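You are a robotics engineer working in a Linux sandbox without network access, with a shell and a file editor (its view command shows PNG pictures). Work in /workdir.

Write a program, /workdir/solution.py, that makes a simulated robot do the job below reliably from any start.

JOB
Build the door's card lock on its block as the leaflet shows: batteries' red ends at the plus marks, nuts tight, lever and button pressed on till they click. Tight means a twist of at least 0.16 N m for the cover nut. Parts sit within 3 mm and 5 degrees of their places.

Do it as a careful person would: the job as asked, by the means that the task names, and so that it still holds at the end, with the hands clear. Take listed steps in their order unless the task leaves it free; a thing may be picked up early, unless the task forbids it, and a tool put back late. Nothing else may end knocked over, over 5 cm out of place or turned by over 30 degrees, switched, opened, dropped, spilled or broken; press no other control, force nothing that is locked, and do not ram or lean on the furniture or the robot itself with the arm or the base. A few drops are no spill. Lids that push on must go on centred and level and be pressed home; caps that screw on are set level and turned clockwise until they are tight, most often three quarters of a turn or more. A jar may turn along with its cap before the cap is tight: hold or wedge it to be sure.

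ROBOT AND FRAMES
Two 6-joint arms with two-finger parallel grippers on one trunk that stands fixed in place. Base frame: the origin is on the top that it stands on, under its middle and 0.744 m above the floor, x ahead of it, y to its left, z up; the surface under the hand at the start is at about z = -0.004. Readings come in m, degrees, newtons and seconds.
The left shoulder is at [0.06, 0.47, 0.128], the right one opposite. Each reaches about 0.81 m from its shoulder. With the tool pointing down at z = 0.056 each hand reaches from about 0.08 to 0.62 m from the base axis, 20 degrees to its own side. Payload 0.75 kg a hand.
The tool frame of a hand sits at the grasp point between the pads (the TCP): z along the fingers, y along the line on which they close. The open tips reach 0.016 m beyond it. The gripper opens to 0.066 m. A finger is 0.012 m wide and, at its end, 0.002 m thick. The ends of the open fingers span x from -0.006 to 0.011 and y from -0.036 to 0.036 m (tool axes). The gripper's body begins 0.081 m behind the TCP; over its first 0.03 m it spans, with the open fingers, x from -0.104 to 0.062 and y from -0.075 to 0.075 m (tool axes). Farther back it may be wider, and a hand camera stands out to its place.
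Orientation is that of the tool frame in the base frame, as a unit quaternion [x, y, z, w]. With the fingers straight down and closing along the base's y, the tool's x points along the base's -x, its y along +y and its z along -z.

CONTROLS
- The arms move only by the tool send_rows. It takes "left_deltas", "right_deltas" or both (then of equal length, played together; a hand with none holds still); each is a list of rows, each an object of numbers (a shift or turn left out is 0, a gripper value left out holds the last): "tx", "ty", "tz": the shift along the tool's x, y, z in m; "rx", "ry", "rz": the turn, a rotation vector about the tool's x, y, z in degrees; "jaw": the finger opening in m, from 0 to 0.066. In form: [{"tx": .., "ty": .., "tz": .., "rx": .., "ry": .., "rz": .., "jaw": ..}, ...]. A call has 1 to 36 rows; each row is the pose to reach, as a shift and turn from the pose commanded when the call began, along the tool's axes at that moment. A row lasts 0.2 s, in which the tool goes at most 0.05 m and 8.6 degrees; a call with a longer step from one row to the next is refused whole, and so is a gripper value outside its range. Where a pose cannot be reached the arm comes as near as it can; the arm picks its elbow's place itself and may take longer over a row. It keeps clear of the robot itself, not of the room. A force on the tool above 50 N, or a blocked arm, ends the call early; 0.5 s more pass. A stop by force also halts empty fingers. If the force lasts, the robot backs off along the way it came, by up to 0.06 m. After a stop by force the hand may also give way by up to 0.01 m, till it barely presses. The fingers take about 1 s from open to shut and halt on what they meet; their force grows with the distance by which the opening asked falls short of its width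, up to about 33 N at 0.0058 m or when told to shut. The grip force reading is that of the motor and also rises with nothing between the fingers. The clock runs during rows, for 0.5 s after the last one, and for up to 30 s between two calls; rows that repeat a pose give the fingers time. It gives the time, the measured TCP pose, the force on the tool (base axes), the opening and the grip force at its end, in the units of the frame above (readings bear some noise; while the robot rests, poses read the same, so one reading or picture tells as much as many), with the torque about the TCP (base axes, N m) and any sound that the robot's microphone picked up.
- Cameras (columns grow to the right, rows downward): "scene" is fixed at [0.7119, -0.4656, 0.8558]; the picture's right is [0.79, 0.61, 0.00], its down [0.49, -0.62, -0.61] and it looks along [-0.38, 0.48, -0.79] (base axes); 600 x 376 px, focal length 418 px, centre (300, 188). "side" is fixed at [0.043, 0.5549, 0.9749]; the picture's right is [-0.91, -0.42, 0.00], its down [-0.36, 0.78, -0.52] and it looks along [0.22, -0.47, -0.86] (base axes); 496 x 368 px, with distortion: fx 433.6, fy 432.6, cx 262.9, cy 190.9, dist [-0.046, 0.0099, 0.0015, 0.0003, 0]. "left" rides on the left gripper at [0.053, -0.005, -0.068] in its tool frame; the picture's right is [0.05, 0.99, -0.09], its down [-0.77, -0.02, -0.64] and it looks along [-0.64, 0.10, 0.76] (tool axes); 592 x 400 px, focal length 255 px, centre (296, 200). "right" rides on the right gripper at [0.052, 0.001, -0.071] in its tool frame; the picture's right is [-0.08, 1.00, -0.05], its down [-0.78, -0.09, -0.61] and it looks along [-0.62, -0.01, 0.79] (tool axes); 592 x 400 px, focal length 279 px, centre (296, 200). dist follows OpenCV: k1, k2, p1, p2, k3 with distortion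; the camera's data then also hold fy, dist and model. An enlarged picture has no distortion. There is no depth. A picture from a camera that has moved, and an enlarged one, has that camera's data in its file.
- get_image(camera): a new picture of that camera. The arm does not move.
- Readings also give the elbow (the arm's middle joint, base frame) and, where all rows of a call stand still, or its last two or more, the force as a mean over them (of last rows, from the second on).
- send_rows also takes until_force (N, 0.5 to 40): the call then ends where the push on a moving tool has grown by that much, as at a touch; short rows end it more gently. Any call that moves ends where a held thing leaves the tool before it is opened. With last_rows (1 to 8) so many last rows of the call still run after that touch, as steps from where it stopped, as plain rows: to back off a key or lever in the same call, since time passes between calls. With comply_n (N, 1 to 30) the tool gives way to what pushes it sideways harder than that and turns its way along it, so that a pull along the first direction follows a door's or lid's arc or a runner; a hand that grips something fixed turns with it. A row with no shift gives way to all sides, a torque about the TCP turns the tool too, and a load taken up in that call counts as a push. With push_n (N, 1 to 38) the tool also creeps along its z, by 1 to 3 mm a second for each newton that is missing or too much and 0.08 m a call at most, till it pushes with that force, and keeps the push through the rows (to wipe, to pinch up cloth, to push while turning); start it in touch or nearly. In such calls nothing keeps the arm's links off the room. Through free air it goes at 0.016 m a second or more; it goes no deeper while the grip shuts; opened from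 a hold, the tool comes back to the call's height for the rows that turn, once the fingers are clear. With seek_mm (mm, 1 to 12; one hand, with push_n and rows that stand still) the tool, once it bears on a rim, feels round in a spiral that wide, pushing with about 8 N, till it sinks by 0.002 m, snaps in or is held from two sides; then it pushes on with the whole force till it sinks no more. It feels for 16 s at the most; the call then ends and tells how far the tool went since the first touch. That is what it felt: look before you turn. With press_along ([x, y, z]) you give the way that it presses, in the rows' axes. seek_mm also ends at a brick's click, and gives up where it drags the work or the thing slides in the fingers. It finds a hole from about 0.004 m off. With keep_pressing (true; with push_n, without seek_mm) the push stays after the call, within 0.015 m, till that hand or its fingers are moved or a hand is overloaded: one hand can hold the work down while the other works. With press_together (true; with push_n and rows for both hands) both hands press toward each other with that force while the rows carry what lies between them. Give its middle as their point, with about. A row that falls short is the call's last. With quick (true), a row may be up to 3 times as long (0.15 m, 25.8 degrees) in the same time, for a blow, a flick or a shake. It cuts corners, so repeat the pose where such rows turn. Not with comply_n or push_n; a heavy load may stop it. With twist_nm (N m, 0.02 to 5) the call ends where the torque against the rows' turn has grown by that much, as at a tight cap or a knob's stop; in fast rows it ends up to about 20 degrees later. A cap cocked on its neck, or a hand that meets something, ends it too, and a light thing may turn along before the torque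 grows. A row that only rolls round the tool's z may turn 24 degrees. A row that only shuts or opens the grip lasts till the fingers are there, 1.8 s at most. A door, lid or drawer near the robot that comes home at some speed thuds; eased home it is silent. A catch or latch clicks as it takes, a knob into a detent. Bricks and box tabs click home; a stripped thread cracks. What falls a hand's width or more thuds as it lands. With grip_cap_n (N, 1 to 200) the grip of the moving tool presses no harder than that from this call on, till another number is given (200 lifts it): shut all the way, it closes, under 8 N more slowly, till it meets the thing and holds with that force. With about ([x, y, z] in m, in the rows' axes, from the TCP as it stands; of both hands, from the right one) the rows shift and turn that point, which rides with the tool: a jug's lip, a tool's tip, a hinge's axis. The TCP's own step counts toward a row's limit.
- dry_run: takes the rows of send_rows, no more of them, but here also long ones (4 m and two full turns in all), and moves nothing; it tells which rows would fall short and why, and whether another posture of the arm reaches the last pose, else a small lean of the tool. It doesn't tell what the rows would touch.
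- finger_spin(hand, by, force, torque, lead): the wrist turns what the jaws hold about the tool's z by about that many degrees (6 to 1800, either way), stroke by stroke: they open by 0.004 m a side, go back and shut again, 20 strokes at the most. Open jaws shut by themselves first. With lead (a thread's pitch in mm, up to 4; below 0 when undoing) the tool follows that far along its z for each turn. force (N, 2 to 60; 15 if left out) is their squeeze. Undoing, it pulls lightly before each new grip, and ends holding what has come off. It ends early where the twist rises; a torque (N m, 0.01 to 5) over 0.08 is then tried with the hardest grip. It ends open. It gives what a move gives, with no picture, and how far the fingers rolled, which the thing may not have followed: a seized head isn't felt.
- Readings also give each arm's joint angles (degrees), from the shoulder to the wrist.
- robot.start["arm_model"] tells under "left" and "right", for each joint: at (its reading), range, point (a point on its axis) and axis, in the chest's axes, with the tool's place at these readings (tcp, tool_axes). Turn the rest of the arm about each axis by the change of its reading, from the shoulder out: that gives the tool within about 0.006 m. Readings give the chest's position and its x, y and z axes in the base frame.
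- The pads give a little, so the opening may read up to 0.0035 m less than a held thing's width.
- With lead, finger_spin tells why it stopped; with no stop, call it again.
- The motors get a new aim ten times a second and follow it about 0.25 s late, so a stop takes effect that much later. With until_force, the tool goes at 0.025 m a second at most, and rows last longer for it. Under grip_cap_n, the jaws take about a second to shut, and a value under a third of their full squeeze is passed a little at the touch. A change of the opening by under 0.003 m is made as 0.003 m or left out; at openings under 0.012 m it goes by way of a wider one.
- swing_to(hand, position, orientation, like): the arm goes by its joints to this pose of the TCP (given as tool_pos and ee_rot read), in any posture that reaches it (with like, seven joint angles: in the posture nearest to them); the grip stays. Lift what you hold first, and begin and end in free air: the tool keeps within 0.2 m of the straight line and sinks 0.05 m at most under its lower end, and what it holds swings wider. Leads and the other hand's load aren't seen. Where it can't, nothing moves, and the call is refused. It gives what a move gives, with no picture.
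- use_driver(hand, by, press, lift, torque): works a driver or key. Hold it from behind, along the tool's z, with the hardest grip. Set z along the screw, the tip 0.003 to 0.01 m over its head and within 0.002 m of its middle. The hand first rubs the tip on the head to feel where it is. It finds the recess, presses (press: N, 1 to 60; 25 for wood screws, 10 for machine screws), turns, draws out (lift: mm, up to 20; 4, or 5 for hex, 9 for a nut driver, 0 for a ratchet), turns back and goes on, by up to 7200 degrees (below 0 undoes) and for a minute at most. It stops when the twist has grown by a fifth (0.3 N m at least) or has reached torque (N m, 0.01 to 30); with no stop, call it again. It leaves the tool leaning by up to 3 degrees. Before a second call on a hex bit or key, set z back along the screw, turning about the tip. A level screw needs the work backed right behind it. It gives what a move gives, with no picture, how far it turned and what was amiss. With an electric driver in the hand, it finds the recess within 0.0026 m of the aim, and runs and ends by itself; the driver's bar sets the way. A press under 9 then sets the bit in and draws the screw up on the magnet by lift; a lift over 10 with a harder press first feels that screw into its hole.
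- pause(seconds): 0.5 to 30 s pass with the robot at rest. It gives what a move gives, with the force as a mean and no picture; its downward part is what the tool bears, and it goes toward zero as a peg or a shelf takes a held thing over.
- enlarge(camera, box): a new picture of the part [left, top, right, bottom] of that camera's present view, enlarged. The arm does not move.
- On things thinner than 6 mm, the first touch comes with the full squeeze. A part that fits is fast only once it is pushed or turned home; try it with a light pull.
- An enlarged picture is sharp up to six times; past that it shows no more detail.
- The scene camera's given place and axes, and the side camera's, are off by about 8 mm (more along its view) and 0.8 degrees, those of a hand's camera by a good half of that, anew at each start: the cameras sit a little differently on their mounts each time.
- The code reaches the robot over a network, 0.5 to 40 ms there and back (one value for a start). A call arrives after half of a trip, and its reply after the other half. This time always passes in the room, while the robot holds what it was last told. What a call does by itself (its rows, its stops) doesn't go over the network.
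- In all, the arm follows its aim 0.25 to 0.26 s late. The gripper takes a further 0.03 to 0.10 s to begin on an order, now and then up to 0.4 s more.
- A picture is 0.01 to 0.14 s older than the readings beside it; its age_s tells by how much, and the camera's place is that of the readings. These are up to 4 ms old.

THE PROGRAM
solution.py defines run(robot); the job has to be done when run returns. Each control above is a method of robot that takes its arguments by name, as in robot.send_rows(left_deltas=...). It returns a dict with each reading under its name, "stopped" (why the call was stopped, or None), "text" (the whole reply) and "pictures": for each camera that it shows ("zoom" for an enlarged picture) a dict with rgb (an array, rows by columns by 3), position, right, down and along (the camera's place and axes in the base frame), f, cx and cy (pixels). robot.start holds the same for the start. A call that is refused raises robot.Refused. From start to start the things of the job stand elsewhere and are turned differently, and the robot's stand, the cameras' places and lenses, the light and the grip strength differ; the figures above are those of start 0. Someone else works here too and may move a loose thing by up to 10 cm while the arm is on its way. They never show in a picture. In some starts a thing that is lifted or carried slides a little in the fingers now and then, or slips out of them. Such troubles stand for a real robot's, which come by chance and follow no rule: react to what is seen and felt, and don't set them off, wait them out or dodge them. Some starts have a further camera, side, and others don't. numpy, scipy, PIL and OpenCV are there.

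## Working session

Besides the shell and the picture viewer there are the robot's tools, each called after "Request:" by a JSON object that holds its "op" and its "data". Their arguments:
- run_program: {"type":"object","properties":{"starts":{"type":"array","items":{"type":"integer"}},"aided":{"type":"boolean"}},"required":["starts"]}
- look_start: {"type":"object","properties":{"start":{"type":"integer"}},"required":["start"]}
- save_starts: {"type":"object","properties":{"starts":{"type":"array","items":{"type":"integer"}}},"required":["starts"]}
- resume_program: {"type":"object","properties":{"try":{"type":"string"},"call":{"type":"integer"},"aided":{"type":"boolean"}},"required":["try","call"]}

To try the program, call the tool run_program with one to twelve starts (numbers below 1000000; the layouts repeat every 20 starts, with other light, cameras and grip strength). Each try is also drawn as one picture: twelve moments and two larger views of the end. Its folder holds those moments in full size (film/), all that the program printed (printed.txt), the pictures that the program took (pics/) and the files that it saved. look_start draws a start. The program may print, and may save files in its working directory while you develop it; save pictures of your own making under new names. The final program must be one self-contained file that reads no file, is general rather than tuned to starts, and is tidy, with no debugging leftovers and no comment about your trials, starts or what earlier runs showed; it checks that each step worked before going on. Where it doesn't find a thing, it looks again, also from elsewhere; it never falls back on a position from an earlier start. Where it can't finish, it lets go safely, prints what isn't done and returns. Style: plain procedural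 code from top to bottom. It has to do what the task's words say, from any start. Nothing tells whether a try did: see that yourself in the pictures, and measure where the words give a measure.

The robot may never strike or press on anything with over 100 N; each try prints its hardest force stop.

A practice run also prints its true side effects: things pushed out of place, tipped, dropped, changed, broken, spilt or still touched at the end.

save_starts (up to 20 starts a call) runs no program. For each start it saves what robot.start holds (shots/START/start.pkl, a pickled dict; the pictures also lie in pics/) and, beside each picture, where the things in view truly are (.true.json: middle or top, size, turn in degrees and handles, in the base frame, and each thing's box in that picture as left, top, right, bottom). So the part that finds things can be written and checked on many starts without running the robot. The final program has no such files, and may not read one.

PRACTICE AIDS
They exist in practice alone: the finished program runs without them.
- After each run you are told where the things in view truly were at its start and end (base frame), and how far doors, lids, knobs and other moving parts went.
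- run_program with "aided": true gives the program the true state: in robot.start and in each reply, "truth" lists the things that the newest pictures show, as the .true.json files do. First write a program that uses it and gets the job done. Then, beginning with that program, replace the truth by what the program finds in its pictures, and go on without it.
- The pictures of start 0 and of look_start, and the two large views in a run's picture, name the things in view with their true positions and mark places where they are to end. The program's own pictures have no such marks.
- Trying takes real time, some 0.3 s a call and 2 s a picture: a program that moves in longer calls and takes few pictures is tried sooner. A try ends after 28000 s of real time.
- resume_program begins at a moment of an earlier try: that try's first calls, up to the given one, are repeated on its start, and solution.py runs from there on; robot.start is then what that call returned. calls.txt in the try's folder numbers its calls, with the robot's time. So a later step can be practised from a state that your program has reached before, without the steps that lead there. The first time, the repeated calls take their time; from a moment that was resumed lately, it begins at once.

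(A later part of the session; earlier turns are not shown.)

```bash
cd /workdir && cat src/f_look.py src/g_plan.py src/h_find.py
```

```text
# ---------------------------------------------------------------- looking through the hand cameras

def camera_at(arm):
    return tool_at(arm) @ arm['mount']


def snap(arm, points=None, most=6.0):
    """A picture from the hand's camera; given points (base frame), enlarged to the part of the view that holds them."""
    robot, name, size = arm['robot'], arm['name'], arm['size']
    if points is None:
        return prepare(robot.get_image(camera=name)['pictures'][name])
    lens = {'f': arm['lens']['f'], 'centre': np.array([arm['lens']['cx'], arm['lens']['cy']])}
    at = np.clip(project(lens, carry(inverse(camera_at(arm)), points)), 0, size)
    half = size / 2 * np.clip((np.ptp(at, axis=0) / size).max(), 1 / most, 0.95)
    middle = np.clip((at.min(0) + at.max(0)) / 2, half, size - half)
    return prepare(robot.enlarge(camera=name, box=[float(v) for v in (*(middle - half), *(middle + half))])['pictures']['zoom'])


def around(points, margin):
    """The points, each pushed out by a margin along all three axes."""
    return (np.reshape(points, (-1, 1, 3)) + np.vstack([np.eye(3), -np.eye(3)]) * margin).reshape(-1, 3)


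def finger_screen(arm):
    return shape(*finger_pieces(arm['opening'], FINGER)), inverse(arm['mount']), 1.0 * MM


def find_mount(arm):
    """Corrects the camera's given place on the gripper from the look of the fingers."""
    fingers, given = shape(*finger_pieces(arm['opening'], FINGER[:2], (0, 1, 3, 4, 7))), inverse(arm['mount'])
    pictures = [snap(arm, around(carry(tool_at(arm), fingers['points']), 6 * MM), 2.0)]
    facing = frame(np.diag([1, -1, -1]), carry(given, (0, 0, 0.012)))
    tries = search(pictures[0], fingers, [shift(0, 0, d * MM) @ given for d in range(-20, 21, 2)], facing, 0.016, 0.5 * MM, keep=8)
    fits = [fit(pictures, fingers, pose, reach=2 * MM, prior=stiffness(10, 10, 0.4, 0.4), expected=given) for _, pose in tries]
    pose, share, _ = max(fits, key=lambda f: f[1], default=(given, 0, None))
    if share > 0.45:
        arm['mount'] = inverse(pose)
    return share > 0.45


def find_block(arm, picture, guess, radius, yaws):
    """The block's pose in the camera's frame, sought round a guess (base frame), with its share and firmness."""
    seen, screens = inverse(camera_at(arm)) @ guess, [finger_screen(arm)]
    tries = search(picture, BLOCK, [seen @ turn(EZ, yaw) for yaw in yaws], seen, radius, max(radius / 45, 1.5 * MM), screens, 6)
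    fits = [fit([picture], BLOCK, pose, screens, min(12 * MM, radius / 2)) for _, pose in tries]
    return max(fits, key=lambda f: f[1], default=(seen, 0, None))


def calibrate_arms(work):
    """Finds the joints' offsets, the shoulders' shifts and the block's pose that best explain all views of the block."""
    arms, first = list(work['arms'].values()), work['block']

    def misses(x):
        for arm, y in zip(arms, x[:18].reshape(2, 9)):
            arm['offsets'], arm['base'] = y[:6], y[6:] * MM
        work['block'] = nudge(first, np.r_[x[18:21] * MM, 0, 0, np.radians(x[21])])
        steps = np.array([gap(work['block'], tool_at(arm, q) @ arm['mount'] @ seen) for arm, q, seen in work['views']])
        steps = steps / np.r_[[0.7 * MM] * 3, np.radians([0.3, 0.3, 0.15])]
        return np.r_[steps.ravel(), x[:18] / np.tile([0.7, 0.7, 0.7, 2.5, 2.5, 3, 2, 2, 1.5], 2)]

    start = np.r_[np.concatenate([np.r_[arm['offsets'], arm['base'] / MM] for arm in arms]), np.zeros(4)]
    misses(least_squares(misses, start, loss='soft_l1', f_scale=2).x)

# ---------------------------------------------------------------- choosing holds and ways

FINGER_TIP, PAD_MIDDLE, PAD_HALF = 16 * MM, 1.5 * MM, 7.5 * MM
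PICK_RISE, APPROACH_GAP, RELEASE_GAP = 48 * MM, 13 * MM, 5 * MM
TILTS = tuple(range(-56, 57, 8))


def body_of(item):
    return PARTS[item['kind']]['body']


def middle_of(kind, pose):
    return carry(pose, np.array(PARTS[kind]['middle']) * MM)


def hand_of(opening):
    return hand_bulk(round(min(opening, OPEN) / MM))


def obstacles(work, skip=()):
    """The shapes and poses of all that stands on the table, but for the items to skip."""
    fixed = [(body, work['block']) for body in (BLOCK, BOARD, TABLE, FIXTURES, LEAFLET)] + [(ROBOT_FEET, np.eye(4))]
    loose = [item for item in work['items'] if item['pose'] is not None and not any(item is other for other in skip)]
    return fixed + [(body_of(item), item['pose']) for item in loose]


def on_board(work, points):
    """How far inside the board's edge each point lies, seen from above."""
    return -outside(carry(inverse(work['block']), np.reshape(points, (-1, 3))) * (1, 1, 0), {'planes': BOARD['planes'][:, :4]})


def rested(work, kind, pose):
    """The pose raised or lowered till the part touches the board or the table."""
    points = carry(pose, PARTS[kind]['body']['points'])
    ground = work['block'][2, 3] + np.where(on_board(work, points) > 0, BOARD_TOP, TABLE_TOP) * MM
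    return shift(0, 0, (ground - points[:, 2]).max()) @ pose


def hold_pose(grip, yaw, tilt):
    """The tool's pose in the part's frame, leaning by tilt about the line on which the fingers close."""
    slant = np.radians(tilt)
    depth = max((grip['at'][2] - grip['low'] - PAD_HALF * abs(np.sin(slant))) / np.cos(slant), 3 * MM)
    return shift(grip['at']) @ turn(EZ, yaw) @ turn(EY, tilt) @ DOWN @ shift(-PAD_MIDDLE, 0, depth - FINGER_TIP)


def lifted(tool, height):
    """The tool's pose moved up, as nearly straight as the plane between the fingers allows."""
    return shift(unit(EZ - tool[:3, 1] * tool[2, 1]) * height) @ tool


def strain(arm, tool, rise):
    """A cost for the arm's posture at a pose and at a rise above it; infinite if one is out of reach."""
    cost = (angle(tool[:3, 2], -EZ) / 25) ** 2
    for pose in (tool, lifted(tool, rise)):
        q = joints_for(arm, pose)
        if joint_room(q) < 2:
            return np.inf
        cost += (max(58 - q[2], 0) / 18) ** 2 + (max(20 - min((q - JOINT_LOW).min(), (JOINT_HIGH - q).min()), 0) / 18) ** 2
    return cost


def squeeze(tool, opening, things):
    """A cost for how little room the hand has at a pose and on its way up; infinite if it would touch."""
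    hand = hand_of(opening)
    if clearance(hand, tool, things, 1 * MM) < 0.2 * MM:
        return np.inf
    room = min(clearance(hand, lifted(tool, height), things, 7 * MM) for height in (6 * MM, 20 * MM, 40 * MM))
    return np.inf if room < 0.5 * MM else (7 - room / MM) ** 2 / 8


def cheapest(options):
    """The best of some options (cost, further cost, choice); the further cost is a function, called only where it can matter."""
    best = (np.inf, None)
    for cost, further, choice in sorted(options, key=lambda option: option[0]):
        if cost >= best[0]:
            break
        best = min(best, (cost + further(), choice), key=lambda pair: pair[0])
    return best


def seats_for(work, item, goal, hold):
    """The poses that count as the goal, with a cost for each: turned by the part's symmetry, and leaning where that may be."""
    turned = [goal['pose'] @ turn(EZ, yaw) for yaw in range(0, 360, PARTS[item['kind']]['period'] or 15)]
    leaning = [(1 + (by / 16) ** 2, rested(work, item['kind'], pose @ turn(hold[:3, 1], by))) for pose in turned for by in goal.get('leans', ())]
    return [(0, pose) for pose in turned] + leaning


def best_seat(work, arm, item, goal, hold, width):
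    """The best pose in which to put down a part that is held like this, with its cost."""
    nested = [other for other in work['items'] if item['kind'] == 'battery' and other['step'] is not None]
    things = obstacles(work, [item] + nested)
    return cheapest([(cost + strain(arm, pose @ hold, goal['hover']), functools.partial(squeeze, pose @ hold, width + RELEASE_GAP, things), pose)
                     for cost, pose in seats_for(work, item, goal, hold)])


def best_move(work, item, start, goal):
    """The best way to carry a part from a pose to a goal, with its cost: the arm, the grip and the tool's pose on the part."""
    things, period, known, options = obstacles(work, [item]), PARTS[item['kind']]['period'] or 15, {}, []

    def further(arm, grip, hold, key):
        if key not in known:
            known[key] = best_seat(work, arm, item, goal, hold, grip['width'])[0]
        return known[key] + (squeeze(start @ hold, grip['width'] + APPROACH_GAP, things) if known[key] < np.inf else 0)

    for arm in work['arms'].values():
        for grip in PARTS[item['kind']]['grips']:
            for tilt in goal.get('tilts', TILTS):
                for yaw in grip['yaws']:
                    hold, key = hold_pose(grip, yaw, tilt), (arm['name'], grip['width'], tilt, yaw % period)
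                    options.append((strain(arm, start @ hold, PICK_RISE), functools.partial(further, arm, grip, hold, key), (arm, grip, hold)))
    return cheapest(options)


def free_spots(work, item):
    """Poses in which the part would stand flat and clear of all else, within the reach of both arms."""
    kind, body = item['kind'], body_of(item)
    things = [thing for thing in obstacles(work, [item]) if thing[0] is not BOARD and thing[0] is not TABLE]
    places = [(x, y) for x in np.arange(0.13, 0.36, 0.015) for y in np.arange(-0.12, 0.121, 0.03)]
    spots = []
    for yaw in range(0, PARTS[kind]['period'] or 1, 45):
        found = []
        for x, y in sorted(places, key=lambda p: np.hypot(p[0] - 0.24, p[1] / 2)):
            pose = rested(work, kind, shift(x, y, 0) @ turn(EZ, heading(work['block'][:3, 0]) + yaw) @ shift(-body['middle']))
            inside = on_board(work, carry(pose, body['points']))
            flat = inside.min() > 2 * MM or inside.max() < -15 * MM
            apart = all(np.linalg.norm(pose[:3, 3] - other[:3, 3]) > 0.05 for other in found)
            if flat and apart and len(found) < 3 and clearance(body, pose, things) > 18 * MM:
                found.append(pose)
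        spots += found
    return spots


def plan_move(work, item, goal):
    """The next carry that brings a part towards its goal: straight there, or first to a spot from where that is easier."""
    cost, move = best_move(work, item, item['pose'], goal)
    best = (cost, move, goal)
    if cost > 9:
        leans = (-24, -12, 12, 24) if item['pose'][2, 2] < 0.7 else ()
        onward = [(best_move(work, item, pose, goal)[0], pose) for pose in free_spots(work, item)]
        for later, pose in sorted(onward, key=lambda pair: pair[0]):
            if later + 4 < best[0]:
                stop = {'pose': pose, 'hover': 30 * MM, 'leans': leans}
                cost, move = best_move(work, item, item['pose'], stop)
                best = min(best, (cost + later + 3, move, stop), key=lambda plan: plan[0])
    if best[0] == np.inf:
        raise Trouble(f"the {item['kind']} lies where no hand can take it")
    return (*best[1], best[2])


def raised(arm, q, height):
    """A posture that holds the hand higher by about so much."""
    straight_up = joints_for(arm, shift(0, 0, height) @ tool_at(arm, q))
    if joint_room(straight_up) > 8:
        return straight_up
    back = np.degrees(height / np.linalg.norm(tool_at(arm, q)[:2, 3] - arm['shoulder'][:2]))
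    return np.clip(q + (0, -back, 0, 0, back, 0), JOINT_LOW, JOINT_HIGH)


def travel(work, arm, goal):
    """Takes the hand to a pose by a way that keeps it and its load clear of everything."""
    other = next(a for a in work['arms'].values() if a is not arm)
    things = obstacles(work, [arm['held']['item']] if arm['held'] else []) + [(hand_of(OPEN), tool_at(other))]
    bodies = [(hand_of(max(arm['opening'], arm['jaw'])), np.eye(4))]
    if arm['held']:
        bodies.append((body_of(arm['held']['item']), arm['held']['pose']))

    def room(q):
        return min(clearance(body, tool_at(arm, q) @ place, things, 20 * MM) for body, place in bodies)

    if arm['lost'] and room(arm['q']) > 10 * MM:
        regain_track(arm)
    arm['trim'] = np.eye(4)
    start, end = arm['q'], joints_for(arm, goal)
    if joint_room(end) < 0:
        raise Trouble('a pose is out of reach')
    need, routes = min(20 * MM, 0.9 * room(start), 0.9 * room(end)), []
    for first, last in ((0, 0), (0, 0.06), (0.06, 0), (0.06, 0.06), (0.12, 0.06), (0.06, 0.12), (0.12, 0.12), (0.2, 0.2)):
        stops = [start] + [raised(arm, q, height) for q, height in ((start, first), (end, last)) if height] + [end]
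        path = [q for a, b in zip(stops, stops[1:]) for q in sweep(arm, a, b)]
        routes.append((min(map(room, path)), path))
        if routes[-1][0] >= need:
            break
    least, path = max(routes, key=lambda route: route[0])
    if least < min(need, 4 * MM):
        raise Trouble('there is no clear way for the hand')
    if follow(arm, path)['stopped']:
        raise Trouble('the hand met something on its way')
    arm['parked'] = False


def park(work, arm):
    if not arm.get('parked'):
        travel(work, arm, shift(0.29, 0.42 * arm['side'], 0.21) @ turn(EZ, -20 * arm['side']) @ DOWN)
        arm['parked'] = True


def take_turn(work, arm):
    """Gets the other arm out of this one's way."""
    park(work, next(a for a in work['arms'].values() if a is not arm))

# ---------------------------------------------------------------- finding the loose parts

def squared(kind, pose):
    """The same pose, with a round part's free turn chosen so that its y axis lies level."""
    if kind == 'battery':
        side = unit(np.cross(EZ, pose[:3, 0]))
        upright = np.column_stack([pose[:3, 0], side, np.cross(pose[:3, 0], side)])
        return frame(upright, middle_of(kind, pose)) @ shift(-np.array(PARTS[kind]['middle']) * MM)
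    if PARTS[kind]['period'] == 0 and pose[2, 2] < 0.98:
        return pose @ turn(EZ, wrap(heading(pose[2, :2]), 180))
    return pose


def nearest_turn(kind, pose, like):
    """Of the poses that look the same as this one, that which is nearest to another."""
    period, apart = PARTS[kind]['period'], heading((inverse(pose) @ like)[:2, 0])
    return pose @ turn(EZ, period * round(apart / period) if period else apart)


def postures(work, kind, spot):
    """The poses in which a part can rest with its middle over a spot."""
    part, turns = PARTS[kind], []
    for rest, period in [(np.eye(4), part['period'])] + [(turn(EX, by), 360) for by in part.get('tips', ())]:
        turns += [turn(EZ, yaw) @ rest for yaw in np.arange(0, period or 1, np.clip(0.25 / part['body']['radius'], 3, 15))]
    inside = on_board(work, spot + np.array([0 * EX, EX, EY]) * MM)
    if -part['body']['radius'] - 10 * MM < inside[0] < 12 * MM:
        edge = np.cross(np.r_[inside[1:] - inside[0], 0], EZ)
        turns += [turn(edge, by) @ rest for by in part.get('overhangs', ()) for rest in turns if rest[2, 2] > 0.999]
    return [rested(work, kind, shift(spot) @ rest @ shift(-np.array(part['middle']) * MM)) for rest in turns]


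def screens_for(work, arm, spot, skip):
    """What may hide a spot from the hand's camera, with poses in the camera's frame."""
    camera = camera_at(arm)
    sight = np.linspace(spot, camera[:3, 3], 12)
    near = [(body, pose) for body, pose in obstacles(work, skip)
            if body is not BOARD and body is not TABLE and outside(carry(inverse(pose), sight), body).min() < 0.07]
    return [finger_screen(arm)] + [(body, inverse(camera) @ pose, 0.0) for body, pose in near]


def fit_loose(picture, kind, pose, camera, screens, reach, tilt):
    """Fits a part that rests at about this pose (base frame), give or take a tilt.  Gives its pose and share."""
    seen = inverse(camera) @ pose
    prior = stiffness(10, 1.5, 15, tilt, camera[2, :3], seen[:3, :3] @ PARTS[kind]['body']['middle'])
    seen, share, _ = fit([picture], PARTS[kind]['body'], seen, screens, reach, prior)
    return squared(kind, camera @ seen), share


def look_for(work, picture, camera, kind, spot, radius, screens):
    """The best fit of a part within a radius of a spot: its pose and share."""
    poses, eye = postures(work, kind, spot), inverse(camera)
    ground = eye @ shift(middle_of(kind, poses[0]))
    cell = max(0.8 * MM, PARTS[kind]['body']['radius'] / 60, ground[2, 3] / picture['f'])
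    tries = search(picture, PARTS[kind]['body'], [eye @ pose for pose in poses], ground, radius, cell, screens, 6)
    fits = [fit_loose(picture, kind, rested(work, kind, camera @ pose), camera, screens, 3 * MM, 5) for _, pose in tries]
    return max(fits, key=lambda f: f[1], default=(None, 0))


def measure(work, arm, item):
    """Looks at a loose part from where the hand is and updates its pose.  Says whether it is there."""
    kind, camera = item['kind'], camera_at(arm)
    spot = middle_of(kind, item['pose'])
    picture, screens = snap(arm, around(carry(item['pose'], body_of(item)['points']), 12 * MM)), screens_for(work, arm, spot, [item])
    found = fit_loose(picture, kind, item['pose'], camera, screens, 2.5 * MM, 3)
    if not item.get('measured') or found[1] < 0.9 * item['measured']:
        found = max(found, look_for(work, picture, camera, kind, spot, 15 * MM, screens), key=lambda f: f[1])
    if found[1] < PARTS[kind].get('least', 0.35):
        return False
    item['pose'], item['measured'] = squared(kind, nearest_turn(kind, found[0], item['pose'])), found[1]
    return True
```

```bash
cd /workdir && cat src/i_work.py src/j_start.py
```

```text
# ---------------------------------------------------------------- taking and putting parts

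def pick(work, item, goal):
    """Takes a part up with the hand and hold that suit its goal.  Gives that arm, and where it is to put the part."""
    for _ in range(4):
        arm, grip, hold, stop = plan_move(work, item, goal)
        before = item['pose']
        take_turn(work, arm)
        arm['jaw'] = min(grip['width'] + APPROACH_GAP, OPEN)
        travel(work, arm, lifted(before @ hold, PICK_RISE))
        if not measure(work, arm, item):
            raise Trouble(f"the {item['kind']} is not where it was")
        change = gap(before @ hold, item['pose'] @ hold)
        if np.linalg.norm(change[:3]) < 10 * MM and np.linalg.norm(change[3:]) < np.radians(8):
            break
    else:
        raise Trouble(f"the {item['kind']} can't be made out")
    top = carry(item['pose'], body_of(item)['points'])[:, 2].max() - carry(item['pose'] @ hold, (0, 0, FINGER_TIP))[2]
    glide(arm, lifted(item['pose'] @ hold, top + 8 * MM))
    before = item['pose']
    if not measure(work, arm, item) or np.linalg.norm(gap(before @ hold, item['pose'] @ hold)[:3]) > 4 * MM:
        raise Trouble(f"the {item['kind']} has moved")
    settle(arm, item['pose'] @ hold, 1.0 * MM, 0.006)
    set_jaw(arm, 0)
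    in_hand, pinch = inverse(tool_at(arm)) @ item['pose'], carry(inverse(hold), grip['at'])
    in_hand = shift(0, -carry(in_hand, grip['at'])[1], 0) @ in_hand
    arm['held'] = {'item': item, 'pose': in_hand, 'pinch': pinch, 'width': grip['width'], 'share': 0}
    check_grip(arm)
    arm['load'] = PARTS[item['kind']].get('weight', 0)
    glide(arm, lifted(tool_at(arm), 12 * MM), 0.005, free=False)
    glide(arm, lifted(tool_at(arm), PICK_RISE - 12 * MM))
    measure_held(work, arm, held_picture(arm))
    return arm, stop


def check_grip(arm):
    if not -4.5 * MM < arm['opening'] - arm['held']['width'] < 2.5 * MM:
        raise Trouble(f"the {arm['held']['item']['kind']} is not in the fingers as it should be")


def held_picture(arm, also=()):
    """A picture of the part in the fingers, and of some further points."""
    points = carry(tool_at(arm) @ arm['held']['pose'], body_of(arm['held']['item'])['points'])
    return snap(arm, np.vstack([around(points, 8 * MM), *also]))


def measure_held(work, arm, picture):
    """Updates the pose of the part in the fingers from a picture."""
    check_grip(arm)
    held, eye = arm['held'], inverse(arm['mount'])
    body, expected = body_of(held['item']), eye @ held['pose']
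    prior = stiffness(1.0, 0.5, 3, 1.5, eye[:3, 1], carry(eye, held['pinch']) - expected[:3, 3])
    seen, share, _ = fit([picture], body, expected, [finger_screen(arm)], 2.5 * MM, prior)
    if share < 0.25:
        raise Trouble(f"the {held['item']['kind']} can't be made out in the fingers")
    held['pose'], held['share'] = arm['mount'] @ seen, share


def lock_shape(work):
    """The block with the parts that are on it so far, in the block's frame."""
    back = inverse(work['block'])
    return joined([(BLOCK, np.eye(4))] + [(body_of(item), back @ item['pose']) for item in work['items'] if item['step']])


def measure_lock(work, arm, picture, spread):
    """Trims the arm's reckoning, by about spread (mm) at most, so that it agrees with a picture of the lock.

    Says whether the lock was made out."""
    screens = [finger_screen(arm)]
    if arm['held']:
        screens.append((body_of(arm['held']['item']), inverse(arm['mount']) @ arm['held']['pose'], 1.5 * MM))
    camera = camera_at(arm)
    expected = inverse(camera) @ work['block']
    prior = stiffness(spread, spread, 0.2 * spread, 0.15 * spread, camera[2, :3], inverse(arm['mount'])[:3, 3] - expected[:3, 3])
    seen, share, _ = fit([picture], lock_shape(work), expected, screens, (1 + spread) * MM, prior)
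    if share > 0.35:
        arm['trim'] = work['block'] @ inverse(seen) @ inverse(camera) @ arm['trim']
    return share > 0.35


def goal_of(work, step):
    """Where a step's part belongs, given how the part that carries it has come to sit."""
    pose = work['block'] @ step['seat']
    for item in work['items']:
        if item['step'] and item['kind'] == step.get('on'):
            meant = work['block'] @ item['step']['seat']
            pose = nearest_turn(item['kind'], item['pose'], meant) @ inverse(meant) @ pose
    return dict(step, pose=shift(0, 0, step.get('short', 0)) @ pose)


def let_go(work, arm, rise):
    """Opens the fingers a little and takes the hand up."""
    held = arm['held']
    held['item']['pose'], arm['held'], arm['load'] = tool_at(arm) @ held['pose'], None, 0
    relax(arm)
    set_jaw(arm, held['width'] + RELEASE_GAP)
    glide(arm, lifted(tool_at(arm), 14 * MM), 0.005, free=False)
    glide(arm, lifted(tool_at(arm), rise - 14 * MM))


def seat_for_held(work, arm, goal):
    held = arm['held']
    cost, seat = best_seat(work, arm, held['item'], goal, inverse(held['pose']), held['width'])
    if cost == np.inf:
        raise Trouble(f"the {held['item']['kind']} can't be put in as it is held")
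    return seat


def put_down(work, arm, stop):
    """Stands the held part on a free spot."""
    held, seat = arm['held'], seat_for_held(work, arm, stop)
    travel(work, arm, lifted(seat @ inverse(held['pose']), stop['hover']))
    measure_held(work, arm, held_picture(arm))
    glide(arm, lifted(seat @ inverse(held['pose']), 6 * MM))
    glide(arm, lifted(seat @ inverse(held['pose']), -1.5 * MM), 0.003, free=False)
    let_go(work, arm, PICK_RISE)
    item = held['item']
    item['pose'], item['measured'] = rested(work, item['kind'], seat @ lean(EZ, seat[2, :3])), 0


def over_seat(arm, seat, height):
    """The tool's pose that has the held part at a height over its seat."""
    pose = arm['held']['pose']
    if PARTS[arm['held']['item']['kind']]['period'] == 0:
        pose = nearest_turn(arm['held']['item']['kind'], pose, inverse(tool_at(arm)) @ seat)
    return seat @ shift(0, 0, height) @ inverse(pose)


def offset_from(arm, seat):
    """Where the held part's foot is in its seat's frame."""
    return (inverse(seat) @ tool_at(arm) @ arm['held']['pose'])[:3, 3]


def look_at_seat(work, arm, seat, spread):
    picture = held_picture(arm, [around(seat[:3, 3], 35 * MM)])
    measure_held(work, arm, picture)
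    return measure_lock(work, arm, picture, spread)


def come_over(work, arm, goal, seat):
    """Takes the held part over its seat, with the arm's reckoning trimmed there or, if the part hides the lock, beside it."""
    for aside in (0, 50, 80)[goal.get('first_view', 0):]:
        travel(work, arm, shift(goal['hover'] * EZ - aside * MM * work['block'][:3, 1]) @ seat @ inverse(arm['held']['pose']))
        if look_at_seat(work, arm, seat, 3):
            if aside:
                glide(arm, over_seat(arm, seat, goal['hover']))
            return
    raise Trouble("the lock can't be made out")


def insert(work, arm, goal):
    """Brings the held part over its place, lines it up by eye and lowers it till it sits."""
    seat, entry = seat_for_held(work, arm, goal), goal['entry']
    come_over(work, arm, goal, seat)
    for _ in range(4):
        glide(arm, over_seat(arm, seat, entry + 8 * MM))
        look_at_seat(work, arm, seat, 0.6)
        for height in (4.5, 2):
            glide(arm, over_seat(arm, seat, entry + height * MM), 0.004)
        glide(arm, over_seat(arm, seat, entry - 7 * MM), 0.003, free=False)
        if offset_from(arm, seat)[2] < entry - goal.get('bite', 3.5 * MM):
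            if goal['kind'] == 'nut':
                return seat
            glide(arm, over_seat(arm, seat, 0), 0.006, free=False)
            bear_down(arm, over_seat(arm, seat, 0), goal.get('forces', (3, 12, 22, 32)), 1.2 * MM)
            return seat
    raise Trouble(f"the {goal['kind']} won't go into its place")


def bear_down(arm, goal, forces, within):
    """Presses harder and harder, till the tool is within so much of a pose's height or something clicks.  Says whether it did click."""
    for force in forces:
        reply = press(arm, goal, force + arm['load'])
        if 'click' in reply['text']:
            return True
        if reply['stopped'] or np.linalg.norm(arm['force']) > 38 or gap(goal, tool_at(arm))[2] < within:
            break
    return False


def tamp(work, arm, point, within):
    """Presses a point down with the nearly shut fingertips.  Says whether it clicked."""
    facing = frame(tool_at(arm)[:3, :3], point)
    corner = 8 * MM if facing[2, 0] < -0.05 else -3 * MM if facing[2, 0] > 0.05 else 2 * MM
    goal = facing @ shift(-corner, 0, -FINGER_TIP)
    set_jaw(arm, 3 * MM)
    settle(arm, shift(0, 0, 16 * MM) @ goal, 1.0 * MM)
    glide(arm, shift(0, 0, 2 * MM) @ goal, 0.004, free=False)
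    clicked = bear_down(arm, goal, (10, 20, 28, 35), within)
    relax(arm)
    glide(arm, shift(0, 0, 12 * MM) @ goal, 0.005, free=False)
    arm['jaw'] = OPEN
    glide(arm, shift(0, 0, 35 * MM) @ goal)
    return clicked


def tighten(work, arm, seat):
    for k in range(3):
        reply = read(arm, arm['robot'].finger_spin(hand=arm['name'], by=1080, force=15, torque=0.22, lead=1.0))
        log(reply['text'][-700:], offset_from(arm, seat) * 1000)
        lose_track(arm)
        if reply['stopped'] or 'tight' in reply['text']:
            break


def check_seated(work, arm, item, step):
    """Measures a part that was put into the lock, and books it if it sits as it should."""
    picture = snap(arm, around(carry(item['pose'], body_of(item)['points']), 25 * MM))
    item['step'] = step
    measure_lock(work, arm, picture, 1.5)
    camera = camera_at(arm)
    expected = inverse(camera) @ item['pose']
    prior = stiffness(0.6, 0.6, 4, 1.5, camera[2, :3])
    seen, share, _ = fit([picture], body_of(item), expected, screens_for(work, arm, item['pose'][:3, 3], [item]), 2 * MM, prior)
    item['pose'] = squared(item['kind'], camera @ seen)
    return share


def do_step(work, step):
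    item = next(item for item in work['items'] if item['kind'] == step['kind'] and not item['step'])
    goal = goal_of(work, step)
    for _ in range(4):
        arm, stop = pick(work, item, goal)
        if stop is goal:
            break
        put_down(work, arm, stop)
    seat = insert(work, arm, goal)
    if step['kind'] == 'nut':
        tighten(work, arm, seat)
    let_go(work, arm, max(goal['hover'], 40 * MM))
    item['pose'] = shift(0, 0, -step.get('short', 0)) @ seat
    if 'top' in step:
        tamp(work, arm, carry(item['pose'], (0, 0, step['top'])), (8, 16, 26, 36))
    check_seated(work, arm, item, step)

# ---------------------------------------------------------------- getting to know the arms and the block

def view_pose(arm, spot, yaw, tilt, roll, far):
    """The tool's pose that has a spot at a distance in the part of the camera's view that the fingers leave free."""
    facing = turn(EZ, yaw) @ turn(EX, roll) @ turn(EY, tilt) @ DOWN
    return shift(spot - carry(facing @ arm['mount'], unit(np.array([0, -0.38, 1])) * far)) @ facing


def study_block(work, arm):
    """Looks at the block from several sides, to find it and the errors in this arm's readings."""
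    side, count = arm['side'], 0
    for x, yaw, tilt, roll, far in ((60, -10, -10, 0, 0.29), (60, -70, -20, 0, 0.26), (100, -120, -5, 10, 0.24), (80, -30, -30, -15, 0.24),
                                    (90, 30, 0, -15, 0.24), (70, -40, 0, -20, 0.21), (110, 150, 25, 0, 0.22), (110, -170, 20, 15, 0.22)):
        q = joints_for(arm, view_pose(arm, carry(work['block'], (-side * x * MM, 0, 0)), yaw * side, tilt, roll * side, far))
        if joint_room(q) < 0:
            continue
        follow(arm, sweep(arm, arm['q'], q))
        known = bool(work['views'])
        seen, share, _ = find_block(arm, snap(arm), work['block'], 0.04 if known else 0.13, range(-8, 9, 2) if known else range(-21, 22, 3))
        if share > 0.42:
            if not known:
                pose = camera_at(arm) @ seen
                work['block'] = shift(pose[:3, 3]) @ turn(EZ, heading(pose[:3, 0]))
            work['views'].append((arm, arm['q'], seen))
            calibrate_arms(work)
            count += 1
    arm['parked'] = False
    if count < 2:
        raise Trouble('the block was not found')


def get_ready(robot):
    arms = {name: new_arm(robot, name) for name in ('left', 'right')}
    work = {'arms': arms, 'views': [], 'items': [], 'block': shift(0.4, 0.03, 0.052) @ turn(EZ, -90)}
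    for arm in arms.values():
        follow(arm, sweep(arm, arm['q'], joints_for(arm, shift(0.29, 0.42 * arm['side'], 0.21) @ turn(EZ, -20 * arm['side']) @ DOWN)))
        find_mount(arm)
    for arm in arms.values():
        study_block(work, arm)
        park(work, arm)
    return work
```

```bash
cd /workdir && cat dev/hooks.py dev/aid.py dev/x2.py dev/x4.py dev/build.py dev/t1.py dev/tr.py
```

```text
import pickle, time, traceback, os
np.set_printoptions(precision=2,suppress=True,linewidth=200)
LOG=open('log.txt','w'); STATE={'n':0,'t':0,'calls':0,'truth':{},'draw':True}; MOVES=[]
def log(*a): print(f"[{STATE['calls']} {STATE['t']:.0f}s]",*a,file=LOG,flush=True)
def mmdeg(g): return np.r_[g[:3]*1000,np.degrees(g[3:])]
def drawn(pic,items,screens=(),tag=''):
    im=cv2.cvtColor(pic['rgb'],cv2.COLOR_RGB2BGR); cols=[(255,0,255),(0,255,255),(255,255,0),(0,128,255),(0,255,0)]
    for k,it in enumerate(items):
        body,pose=it[:2]; P,A,_=seen_edges(body,pose,it[2] if len(it)>2 else screens); P=carry(pose,P); at=project(pic,P)
        for u,z in zip(at,P[:,2]):
            if z>0 and np.abs(u).max()<5000: cv2.circle(im,(int(round(u[0]*16)),int(round(u[1]*16))),12,cols[k%5],-1,cv2.LINE_AA,4)
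    STATE['n']+=1; name=f"o{STATE['calls']:04d}_{tag}.jpg"; cv2.imwrite(name,np.ascontiguousarray(im[::-1,::-1]),[1,88]); return name
class Spy:
    def __init__(s,r): s.r=r; s.start=r.start; s.Refused=r.Refused
    def __getattr__(s,k):
        f=getattr(s.r,k)
        def g(**kw):
            STATE['calls']+=1; r=f(**kw); STATE['last']=r
            if r.get('truth'): STATE['truth']=r['truth']
            if 't' in r: STATE['t']=r['t']
            if k not in('get_image','enlarge'):
                extra=[l for l in r['text'].splitlines() if not l.startswith(('t:','left_','right_','chest'))]
                if r.get('stopped') or any(o in kw for o in('seek_mm','push_n','torque')) or 'sound' in r['text'].lower() or 'heard' in r['text'].lower(): log('   reply',k,{a:b for a,b in kw.items() if 'deltas' not in a},r.get('stopped'),' | '.join(extra)[:400])
            return r
        return g
def wrapfn(name):
    def deco(w):
        f=globals()[name]; globals()[name]=lambda *a,**k: w(f,*a,**k)
    return deco
def rel(work,pose): return mmdeg(gap(np.eye(4),inverse(work['block'])@pose))
@wrapfn('snap')
def _(f,*a,**k):
    STATE['pic']=f(*a,**k); STATE['fits']=[]; return STATE['pic']
@wrapfn('fit')
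def _(f,pics,body,pose,screens=(),*a,**k):
    r=f(pics,body,pose,screens,*a,**k); STATE['fit']=(body,r[0],screens); STATE['share']=r[1]; return r
@wrapfn('plan_move')
def _(f,work,item,goal):
    t=time.process_time(); r=f(work,item,goal); arm,grip,hold,stop=r
    log('plan',item['kind'],arm['name'],'w',grip['width']*1000,'tilt %.0f'%np.degrees(np.arcsin(-hold[2,0])),'direct' if stop is goal else ('via',stop['pose'][:3,3]),'q',joints_for(arm,item['pose']@hold).round(),'cpu %.1f'%(time.process_time()-t)); return r
@wrapfn('measure')
def _(f,work,arm,item):
    p=item['pose']; r=f(work,arm,item)
    log(' measure',item['kind'],r,'share %.2f'%item.get('measured',0),'moved',mmdeg(gap(p,item['pose'])),'tilt %.1f'%angle(item['pose'][:3,2],EZ),'rest %.1f'%((item['pose'][2,3]-rested(work,item['kind'],item['pose'])[2,3])*1000))
    drawn(STATE['pic'],[(body_of(item),inverse(camera_at(arm))@item['pose'])],screens_for(work,arm,item['pose'][:3,3],[item]),'m_'+item['kind']); return r
@wrapfn('measure_held')
def _(f,work,arm,pic):
    h=arm['held']; p=h['pose']
    try: return f(work,arm,pic)
    finally:
        log(' held share %.2f'%STATE['share'],'open %.1f'%(arm['opening']*1000),'moved',mmdeg(gap(p,h['pose']))); STATE['fits'].append(STATE['fit']); drawn(pic,STATE['fits'],tag='h_'+h['item']['kind'])
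@wrapfn('measure_lock')
def _(f,work,arm,pic,*a):
    p=tool_at(arm)
    try: return f(work,arm,pic,*a)
    finally:
        log(' lock share %.2f'%STATE['share'],'trim',mmdeg(gap(p,tool_at(arm)))); STATE['fits'].append(STATE['fit']); drawn(pic,STATE['fits'],tag='h_'+arm['held']['item']['kind'] if arm['held'] else 'c')
@wrapfn('glide')
def _(f,arm,goal,pace=0.012,free=True,**k):
    r=f(arm,goal,pace,free,**k); log('  glide' if free else '  feel ','err',mmdeg(gap(goal,tool_at(arm))),'F',arm['force'],'z %.1f'%(tool_at(arm)[2,3]*1000)); return r
@wrapfn('travel')
def _(f,work,arm,goal):
    t=STATE['t']; r=f(work,arm,goal); log('  travel',arm['name'],'err',mmdeg(gap(goal,tool_at(arm))),'q',arm['q'].round(),'took %.0f'%(STATE['t']-t)); return r
@wrapfn('check_seated')
def _(f,work,arm,item,step):
    p=item['pose']; r=f(work,arm,item,step); log('SEATED',item['kind'],'share %.2f'%STATE['share'],'moved',mmdeg(gap(p,item['pose'])),'at',rel(work,item['pose']))
    drawn(STATE['pic'],STATE['fits']+[STATE['fit']],tag='c'); return r
def save(work,tag):
    w=dict(work,arms={n:{k:v for k,v in a.items() if k!='robot'} for n,a in work['arms'].items()},views=[],calls=STATE['calls'])
    pickle.dump(w,open(f"state_{STATE['calls']}_{tag}.pkl",'wb'))
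def restore(robot):
    import base64,zlib
    work=pickle.loads(zlib.decompress(base64.b64decode(SAVED)))
    for a in work['arms'].values(): a['robot']=robot; a.setdefault('load',0); a.setdefault('lost',True)
    STATE['calls']=work.get('calls',CALL0); return work
CALL0=0
FORCES=[]
@wrapfn('drive')
def _(f,arm,aims,**k):
    r=f(arm,aims,**k); FORCES.append((arm['name'],arm['q'].copy(),arm['command'].copy(),arm['force'].copy(),np.array(r[arm['name']+'_wrist_torque']),arm['way'].copy())); return r
@wrapfn('press')
def _(f,arm,goal,force):
    r=f(arm,goal,force); log('  PRESS',force,'err',mmdeg(gap(goal,tool_at(arm))),'F',arm['force']); return r
@wrapfn('relax')
def _(f,arm):
    T=tool_at(arm); r=f(arm); log('  relax moved',mmdeg(gap(T,tool_at(arm))),'F',arm['force']); return r
KINDS={'square spindle':'spindle','spring cassette':'cassette','clutch wheel':'wheel','bolt bush':'bush','lock motor':'motor','reader circuit':'circuit','battery holder':'holder','lock battery':'battery','lock cover':'cover','cover nut':'nut','bolt button':'button','lock lever':'lever'}
def true_items(work,T):
    items=[]
    for t in T:
        if t['name'] in KINDS:
            k=KINDS[t['name']]; tip=turn(EX,t['tilt']) if k=='lever' else np.eye(4)
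            pose=rested(work,k,shift(t['centre'])@turn(EZ,t['yaw'])@tip@shift(-np.array(PARTS[k]['middle'])*MM))
            items.append({'kind':k,'pose':pose,'step':None})
    return items
def all_truth(robot):
    T={}
    for r in (robot.start,robot.get_image(camera='scene')):
        for t in r['truth']: T[t['name'],tuple(t['centre'])]=t
    return list(T.values())
def run(robot):
    robot=Spy(robot); work=get_ready(robot); work['items']=true_items(work,all_truth(robot)); log(len(work['items']),[a['offsets'] for a in work['arms'].values()],work['block'][:3,3]*1000)
    for n,step in enumerate(STEPS[:11]):
        save(work,str(n)); log('STEP',n,step['kind'])
        try: do_step(work,step)
        except Exception as e:
            log(traceback.format_exc()); break
def refresh(work,robot):
    T=robot.get_image(camera='scene')['truth']
    for new in true_items(work,T):
        same=[i for i in work['items'] if i['kind']==new['kind']]
        if min(np.linalg.norm((i['pose']-new['pose'])[:2,3]) for i in same)>0.012:
            others=[n for n in true_items(work,T) if n['kind']==new['kind']]
            it=max([i for i in same if not i['step']],key=lambda i:min(np.linalg.norm((i['pose']-n['pose'])[:2,3]) for n in others)); it['pose']=new['pose']; it['measured']=0; log('refreshed',it['kind'])
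def run(robot):
    robot=Spy(robot); work=restore(robot); refresh(work,robot)
    for n,step in list(enumerate(STEPS))[FIRST:LAST]:
        save(work,str(n)); log('STEP',n,step['kind'])
        try:
            try: do_step(work,step)
            except Trouble as e:
                if 'where it was' not in str(e): raise
                refresh(work,robot); do_step(work,step)
        except Exception as e:
            log(traceback.format_exc()); break
    save(work,'end')
    pickle.dump(FORCES,open('forces.pkl','wb'))
import sys,glob,base64,zlib
s='\n'.join(open(f).read() for f in sorted(glob.glob('/workdir/src/*.py')))
for f in sys.argv[1:]:
    if f.endswith('.pkl'): s+='\nSAVED=%r\n'%base64.b64encode(zlib.compress(open(f,'rb').read()))
    elif '=' in f: s+='\n'+f+'\n'
    else: s+='\n'+open(f).read()
open('/workdir/solution.py','w').write(s); compile(s,'solution.py','exec'); print(len(s.splitlines()),'lines')
exec(open('/workdir/dev/base.py').read()); exec(open('/workdir/dev/aid.py').read())
from tr import truth
class R: pass
def offline(st):
    r=R(); r.start=pickle.load(open(f'/workdir/shots/{st}/start.pkl','rb')); T=truth(st)
    b=[t for t in T+truth(st+20) if t['name']=='lock block'][0]
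    work={'arms':{n:new_arm(r,n) for n in('left','right')},'block':shift(*b['centre'][:2],[t for t in T if 'cover'==t['name'][-5:]][0]['foot_top_z'][0]+.046)@turn(EZ,b['yaw'])}
    work['items']=true_items(work,T); return work
if __name__=='__main__':
  for st in map(int,sys.argv[1:]):
    work=offline(st); print('start',st)
    for step in STEPS:
        its=[i for i in work['items'] if i['kind']==step['kind'] and not i['step']]
        if not its: continue
        item=its[0]; goal=goal_of(work,step)
        for k in range(3):
            t=time.time()
            try: arm,grip,hold,stop=plan_move(work,item,goal)
            except Trouble as e: print('  !!',e); break
            c,seat=best_seat(work,arm,item,stop,hold,grip['width'])
            print(' ',item['kind'],arm['name'],'tilt %.0f'%np.degrees(np.arcsin(-hold[2,0])),'direct' if stop is goal else stop['pose'][:3,3],joints_for(arm,item['pose']@hold).round(),joints_for(arm,seat@hold).round(),'cost %.1f cpu %.1f'%(c,time.time()-t))
            item['pose']=seat
            if stop is goal: break
        item['pose']=work['block']@step['seat']; item['step']=step
import json,glob,numpy as np
def truth(st):
    T={}
    for f in glob.glob(f'/workdir/shots/{st}/pics/*.true.json'):
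        j=json.load(open(f)); j=j if isinstance(j,list) else j.get('things',j)
        for t in j: T[t['name'],tuple(t['centre'])]=t
    return list(T.values())
if __name__=='__main__':
  for st in range(20):
    T=truth(st); b=[t for t in T+truth(st+20) if t['name']=='lock block']
    s=''
    if b:
        b=b[0]; c=np.array(b['centre'][:2]); y=np.radians(b['yaw']); ex=np.array([np.cos(y),np.sin(y)])
        d=lambda x,s:np.linalg.norm(c+ex*x-np.array([.06,.47*s]))*1000
        s='stud R %.0f L %.0f spindle %.0f'%(d(.136,-1),d(-.136,1),d(-.055,1))
    print(st,len(T),s,' '.join('%s:%d'%(t['name'].split()[-1],t.get('tilt',0)) for t in T if t.get('tilt',0)>2))
  print(T[0])
```

Request:
{"op": "resume_program", "data": {"try": "020_start2", "call": 333, "aided": true}}

```text
start 2: the program ran to its end; ended at 773 s after 53 calls; force stops 5, the hardest at 52 N; side effects: wj lock nut is still touched; picture: runs/021_start2/film.png
truly, at the start (base frame, m): square spindle middle [0.431, 0.189, 0.038], turned -87.0 degrees; spring cassette middle [0.281, 0.296, 0.01], turned -85.0 degrees; clutch wheel middle [0.314, 0.163, 0.01], turned 20.0 degrees; bolt bush middle [0.364, 0.32, 0.01], turned -162.0 degrees; lock motor middle [0.291, 0.226, 0.014], turned -49.0 degrees; reader circuit middle [0.475, 0.291, 0.012], turned -127.0 degrees; battery holder middle [0.458, -0.395, 0.011], turned -132.0 degrees; lock battery middle [0.224, -0.371, 0.011], turned -169.0 degrees; lock battery middle [0.37, -0.332, 0.011], turned 3.0 degrees; lock battery middle [0.259, -0.241, 0.011], turned 20.0 degrees; lock cover middle [0.255, -0.065, 0.025], turned 94.0 degrees; cover nut middle [0.288, -0.302, 0.012], turned 133.0 degrees; cover nut middle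 [0.342, -0.408, 0.012], turned -128.0 degrees; bolt button middle [0.373, -0.39, 0.015], turned 91.0 degrees; lock lever middle [0.19, 0.175, 0.016], turned 31.0 degrees; lock block middle [0.4, -0.054, 0.046], turned -86.0 degrees
truly, at the end (base frame, m): square spindle middle [0.394, 0.003, 0.07], turned -87.0 degrees; spring cassette middle [0.395, 0.002, 0.062], turned -176.0 degrees; clutch wheel middle [0.394, 0.003, 0.073], turned 91.0 degrees; bolt bush middle [0.391, 0.049, 0.059], turned -170.0 degrees; lock motor middle [0.396, -0.04, 0.068], turned 93.0 degrees; reader circuit middle [0.399, -0.076, 0.068], turned -87.0 degrees; battery holder middle [0.402, -0.138, 0.071], turned -87.0 degrees; lock battery middle [0.403, -0.139, 0.073], turned 92.0 degrees; lock battery middle [0.421, -0.137, 0.073], turned -87.0 degrees; lock battery middle [0.385, -0.139, 0.073], turned -87.0 degrees; lock cover middle [0.398, -0.051, 0.084], turned -87.0 degrees; cover nut middle [0.404, -0.186, 0.107], turned -107.0 degrees; cover nut middle [0.343, -0.408, 0.012], turned -128.0 degrees; bolt button middle [0.373, -0.39, 0.015], turned 91.0 degrees; lock lever middle [0.19, 0.175, 0.016], turned 31.0 degrees; lock block middle [0.397, -0.053, 0.055], turned -87.0 degrees
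```

```bash
cd /workdir && cat runs/021_start2/log.txt; ls runs/021_start2
```

```text
[334 0s] STEP 10 cover
[334 0s] plan cover right w 36.00000000000001 tilt -8 direct q [ 66.  30.  81.  -2.  75. -22.] cpu 0.1
[336 603s]   travel right err [  0.26 -10.47 -15.6   -3.24   1.31   0.75] q [ 66.  28.  78.  -2.  83. -24.] took 603
[337 603s]  measure cover True share 0.75 moved [-0.29 -2.85  0.7   0.04  0.2   0.57] tilt 0.2 rest 0.4
[338 605s]   glide err [ 0.1  -0.63 -0.5  -0.22  0.09  0.4 ] F [ 5.7 11.1 -1.1] z 67.0
[339 605s]  measure cover True share 0.71 moved [ 0.28  0.1   0.02 -0.04  0.11 -0.1 ] tilt 0.3 rest 0.5
[340 608s]   glide err [-0.59  0.01 -0.83 -0.31  0.17  0.49] F [0.5 0.5 3.7] z 51.0
[342 612s]   feel  err [ 0.36 -0.88  1.51 -0.01 -0.06 -0.31] F [  0.4   1.7 -10.5] z 63.8
[343 614s]   glide err [-0.82 -1.13  1.81  0.1   0.03  0.22] F [ 0.3  3.  -9.2] z 101.6
[344 614s]  held share 0.61 open 35.7 moved [ 0.02 -0.18 -0.06  0.01 -0.03 -0.01]
[346 622s]   travel right err [ 0.42 -0.03  0.09  0.23 -0.16 -0.27] q [ 55.  19.  77.   7.  76. 144.] took 9
[347 622s]  held share 0.66 open 35.7 moved [ 0.05  0.05  0.05 -0.08 -0.   -0.04]
[347 622s]  lock share 0.38 trim [-2.51 -0.57 -0.57 -0.25  0.02  0.03]
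[348 626s]   glide err [-0.33 -0.58 -0.16 -0.27  0.36  0.22] F [-10.1 -10.6  -8.6] z 165.4
[349 628s]   glide err [-0.15  0.59 -0.4   0.12  0.05 -0.17] F [ 1.2  1.2 -1. ] z 125.1
[350 628s]  held share 0.63 open 35.7 moved [ 0.03  0.17 -0.05 -0.27 -0.01 -0.03]
[350 628s]  lock share 0.24 trim [0. 0. 0. 0. 0. 0.]
[351 630s]   glide err [ 0.07  0.5   0.76  0.14 -0.29  0.27] F [-0.5  0.6 -1.7] z 122.7
[352 631s]   glide err [ 0.15  0.17  0.28 -0.01 -0.13 -0.05] F [ 0.3  1.1 -1. ] z 119.7
[353 633s]   feel  err [ 0.38  0.23  0.89 -0.11 -0.07 -0.2 ] F [ 1.1  0.3 -0.9] z 111.4
[354 635s]   feel  err [ 0.36  0.19  7.35  0.29 -0.21 -0.48] F [ 0.3  0.6 12.9] z 100.8
[355 637s]   PRESS 7.5 err [ 0.34  0.2   7.13  0.5  -0.29 -0.45] F [-6.4 -6.9 16. ]
[356 638s]   PRESS 16.5 err [ 0.24  0.3   6.94  0.42 -0.22 -0.45] F [-4.2 -4.5 26.4]
[357 640s]   PRESS 26.5 err [ 0.13  0.4   6.42  0.56 -0.23 -0.39] F [ 1.7  0.5 43.5]
[358 642s]   relax moved [ 0.  -0.1  0.5 -0.  -0.  -0.1] F [-2.4 -2.  -2.8]
[360 645s]   feel  err [-0.36 -0.37 -3.86 -0.4   0.45 -0.02] F [ 1.2  1.4 -5.7] z 110.5
[361 647s]   glide err [ 0.4  -1.49 -0.47 -0.36  0.18 -0.24] F [-8.2 -8.8 -3.6] z 168.1
[362 647s]  lock share 0.35 trim [ 0.13  0.4  -0.14  0.09 -0.06  0.03]
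[362 647s] SEATED cover share 0.41 moved [-0.1  -0.04  0.1  -0.25  0.15  0.16] at [ 0.03 -0.11 -1.9  -0.17 -0.24  0.16]
[362 647s] STEP 11 nut
[362 647s] plan nut right w 20.0 tilt 0 direct q [ 36.   1. 132.   2.  45. -92.] cpu 0.0
[364 658s]   travel right err [ 0.23 -0.84  0.59 -0.29  0.06  0.1 ] q [ 36.  -6. 128.   1.  56. -92.] took 10
[365 658s]  measure nut True share 0.47 moved [-2.97 -3.55  0.14 -0.55 -0.36  0.  ] tilt 0.7 rest 0.0
[366 660s]   glide err [-0.55  0.13  0.07  0.01 -0.14  0.07] F [0.3 0.9 4.2] z 40.4
[367 660s]  measure nut True share 0.66 moved [-0.29  0.26  0.18  0.07  0.09 -0.  ] tilt 0.5 rest 0.2
[368 662s]   glide err [-0.28  0.02 -0.13  0.38 -0.02 -0.79] F [1.4 0.5 3.4] z 21.1
[370 665s]   feel  err [-0.28 -0.21 -2.09 -0.07  0.07 -0.01] F [ 1.  -0.3 -6.6] z 30.5
[371 666s]   glide err [-0.28 -0.35 -2.39 -0.02 -0.02 -0.13] F [ 0.2  1.  -6.3] z 64.1
[372 666s]  held share 0.77 open 18.8 moved [-0.08 -0.12 -0.28 -0.04 -0.21 -2.08]
[373 673s]   travel right err [-0.16 -0.19  0.43 -0.24  0.14  0.06] q [38. 19. 84.  1. 76. 26.] took 6
[374 673s]  held share 0.67 open 18.8 moved [-0.04  0.    0.02 -0.02 -0.11 -0.09]
[374 673s]  lock share 0.64 trim [-0.36 -0.05 -0.75 -0.06 -0.02  0.26]
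[375 675s]   glide err [ 0.01  0.44  0.14 -0.1   0.15  0.06] F [-0.2  0.6  3. ] z 113.2
[376 675s]  held share 0.67 open 18.8 moved [-0.03  0.    0.02  0.01 -0.11  0.04]
[376 675s]  lock share 0.69 trim [ 0.07  0.16 -0.04  0.01 -0.    0.01]
[377 676s]   glide err [ 0.02  0.11 -2.05  0.2  -0.14 -0.03] F [1.7 2.6 3.3] z 107.5
[378 678s]   glide err [ 0.03  0.11  1.46  0.13 -0.06 -0.1 ] F [-7.  -6.  -1.9] z 108.5
[379 680s]   feel  err [-0.33 -0.39  1.08 -0.05  0.18 -0.  ] F [ 2.5  2.1 10.4] z 99.1
[380 741s]    reply finger_spin {'hand': 'right', 'by': 1080, 'force': 15, 'torque': 0.22, 'lead': 1.0} None stops so far: 5, the hardest at 52 N | fingers rolled: 480.0 | strokes: 4
[380 741s] 7, -0.02]
left_wrist_torque: [-0.02, 0.03, 0.04]
left_opening: 0.0268
left_finger_force: 0.2
left_joint angles: [12.9, -24.0, 0.0, 116.5, -1.6, 86.7, -8.1]
left_elbow: [-0.006, 0.4849, 0.4259]
right_tool_pos: [0.41, -0.1906, 0.0973]
right_ee_rot: [0.799, 0.6, 0.012, -0.018]
right_force: [5.6, 4.6, 1.6]
right_mean force: [5.51, 4.4, 1.39]
right_wrist_torque: [-0.18, 0.18, 0.0]
right_opening: 0.066
right_finger_force: 0.1
right_joint angles: [37.7, 19.9, 0.0, 88.2, 2.2, 70.5, 143.1]
right_elbow: [0.1851, -0.3739, 0.3899]
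chest position: [0.0001, -0.0002, 0.1279]
chest axes: [[1.0, 0.0, 0.0], [0.0, 1.0, 0.0], [0.0, 0.0, 1.0]]
stops so far: 5, the hardest at 52 N
fingers rolled: 480.0
strokes: 4 [-0.62 -1.81 -0.95]
[381 768s]    reply finger_spin {'hand': 'right', 'by': 1080, 'force': 15, 'torque': 0.22, 'lead': 1.0} the arm has no room for the strokes stops so far: 5, the hardest at 52 N | fingers rolled: 35.0 | strokes: 3 | stopped: the arm has no room for the strokes
[381 768s] t_torque: [-0.05, -0.04, 0.0]
left_opening: 0.0268
left_finger_force: 0.0
left_joint angles: [12.9, -24.0, 0.0, 116.5, -1.6, 86.7, -8.1]
left_elbow: [-0.006, 0.4849, 0.4259]
right_tool_pos: [0.4062, -0.1908, 0.0967]
right_ee_rot: [0.935, 0.353, 0.002, -0.027]
right_force: [-2.7, -1.0, -0.1]
right_wrist_torque: [0.22, -0.17, -0.05]
right_opening: 0.0184
right_finger_force: 13.0
right_joint angles: [37.6, 19.5, 0.0, 89.0, 3.1, 70.4, 175.2]
right_elbow: [0.1841, -0.3751, 0.3909]
chest position: [0.0001, -0.0002, 0.1279]
chest axes: [[1.0, 0.0, 0.0], [0.0, 1.0, 0.0], [0.0, 0.0, 1.0]]
stops so far: 5, the hardest at 52 N
fingers rolled: 35.0
strokes: 3
stopped: the arm has no room for the strokes [-3.82 -1.13 -1.6 ]
[382 768s]   relax moved [ 0.01 -0.    0.11 -0.08 -0.06  0.03] F [-1.1  1.4 -3.5]
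[384 772s]   feel  err [-2.46 -0.2  -5.85 -0.29  0.41  0.15] F [ -2.    2.3 -17.8] z 101.6
[385 773s]   glide err [ -4.11   3.79 -12.18  -0.9    1.2    0.7 ] F [  2.2   6.6 -22.1] z 115.4
[386 773s]  lock share 0.09 trim [0. 0. 0. 0. 0. 0.]
[386 773s] SEATED nut share 0.10 moved [ 0.07 -0.15  0.05  0.07  0.03  0.55] at [136.15   0.05  29.05   0.05   0.07 105.55]
calls.txt
film
film.png
forces.pkl
log.txt
o0337_m_cover.jpg
o0339_m_cover.jpg
o0344_h_cover.jpg
o0347_h_cover.jpg
o0350_h_cover.jpg
o0362_c.jpg
o0365_m_nut.jpg
o0367_m_nut.jpg
o0372_h_nut.jpg
o0374_h_nut.jpg
o0376_h_nut.jpg
o0386_c.jpg
pics
printed.txt
solution.py
state_334_10.pkl
state_362_11.pkl
state_386_end.pkl
```

View /workdir/runs/021_start2/film.png

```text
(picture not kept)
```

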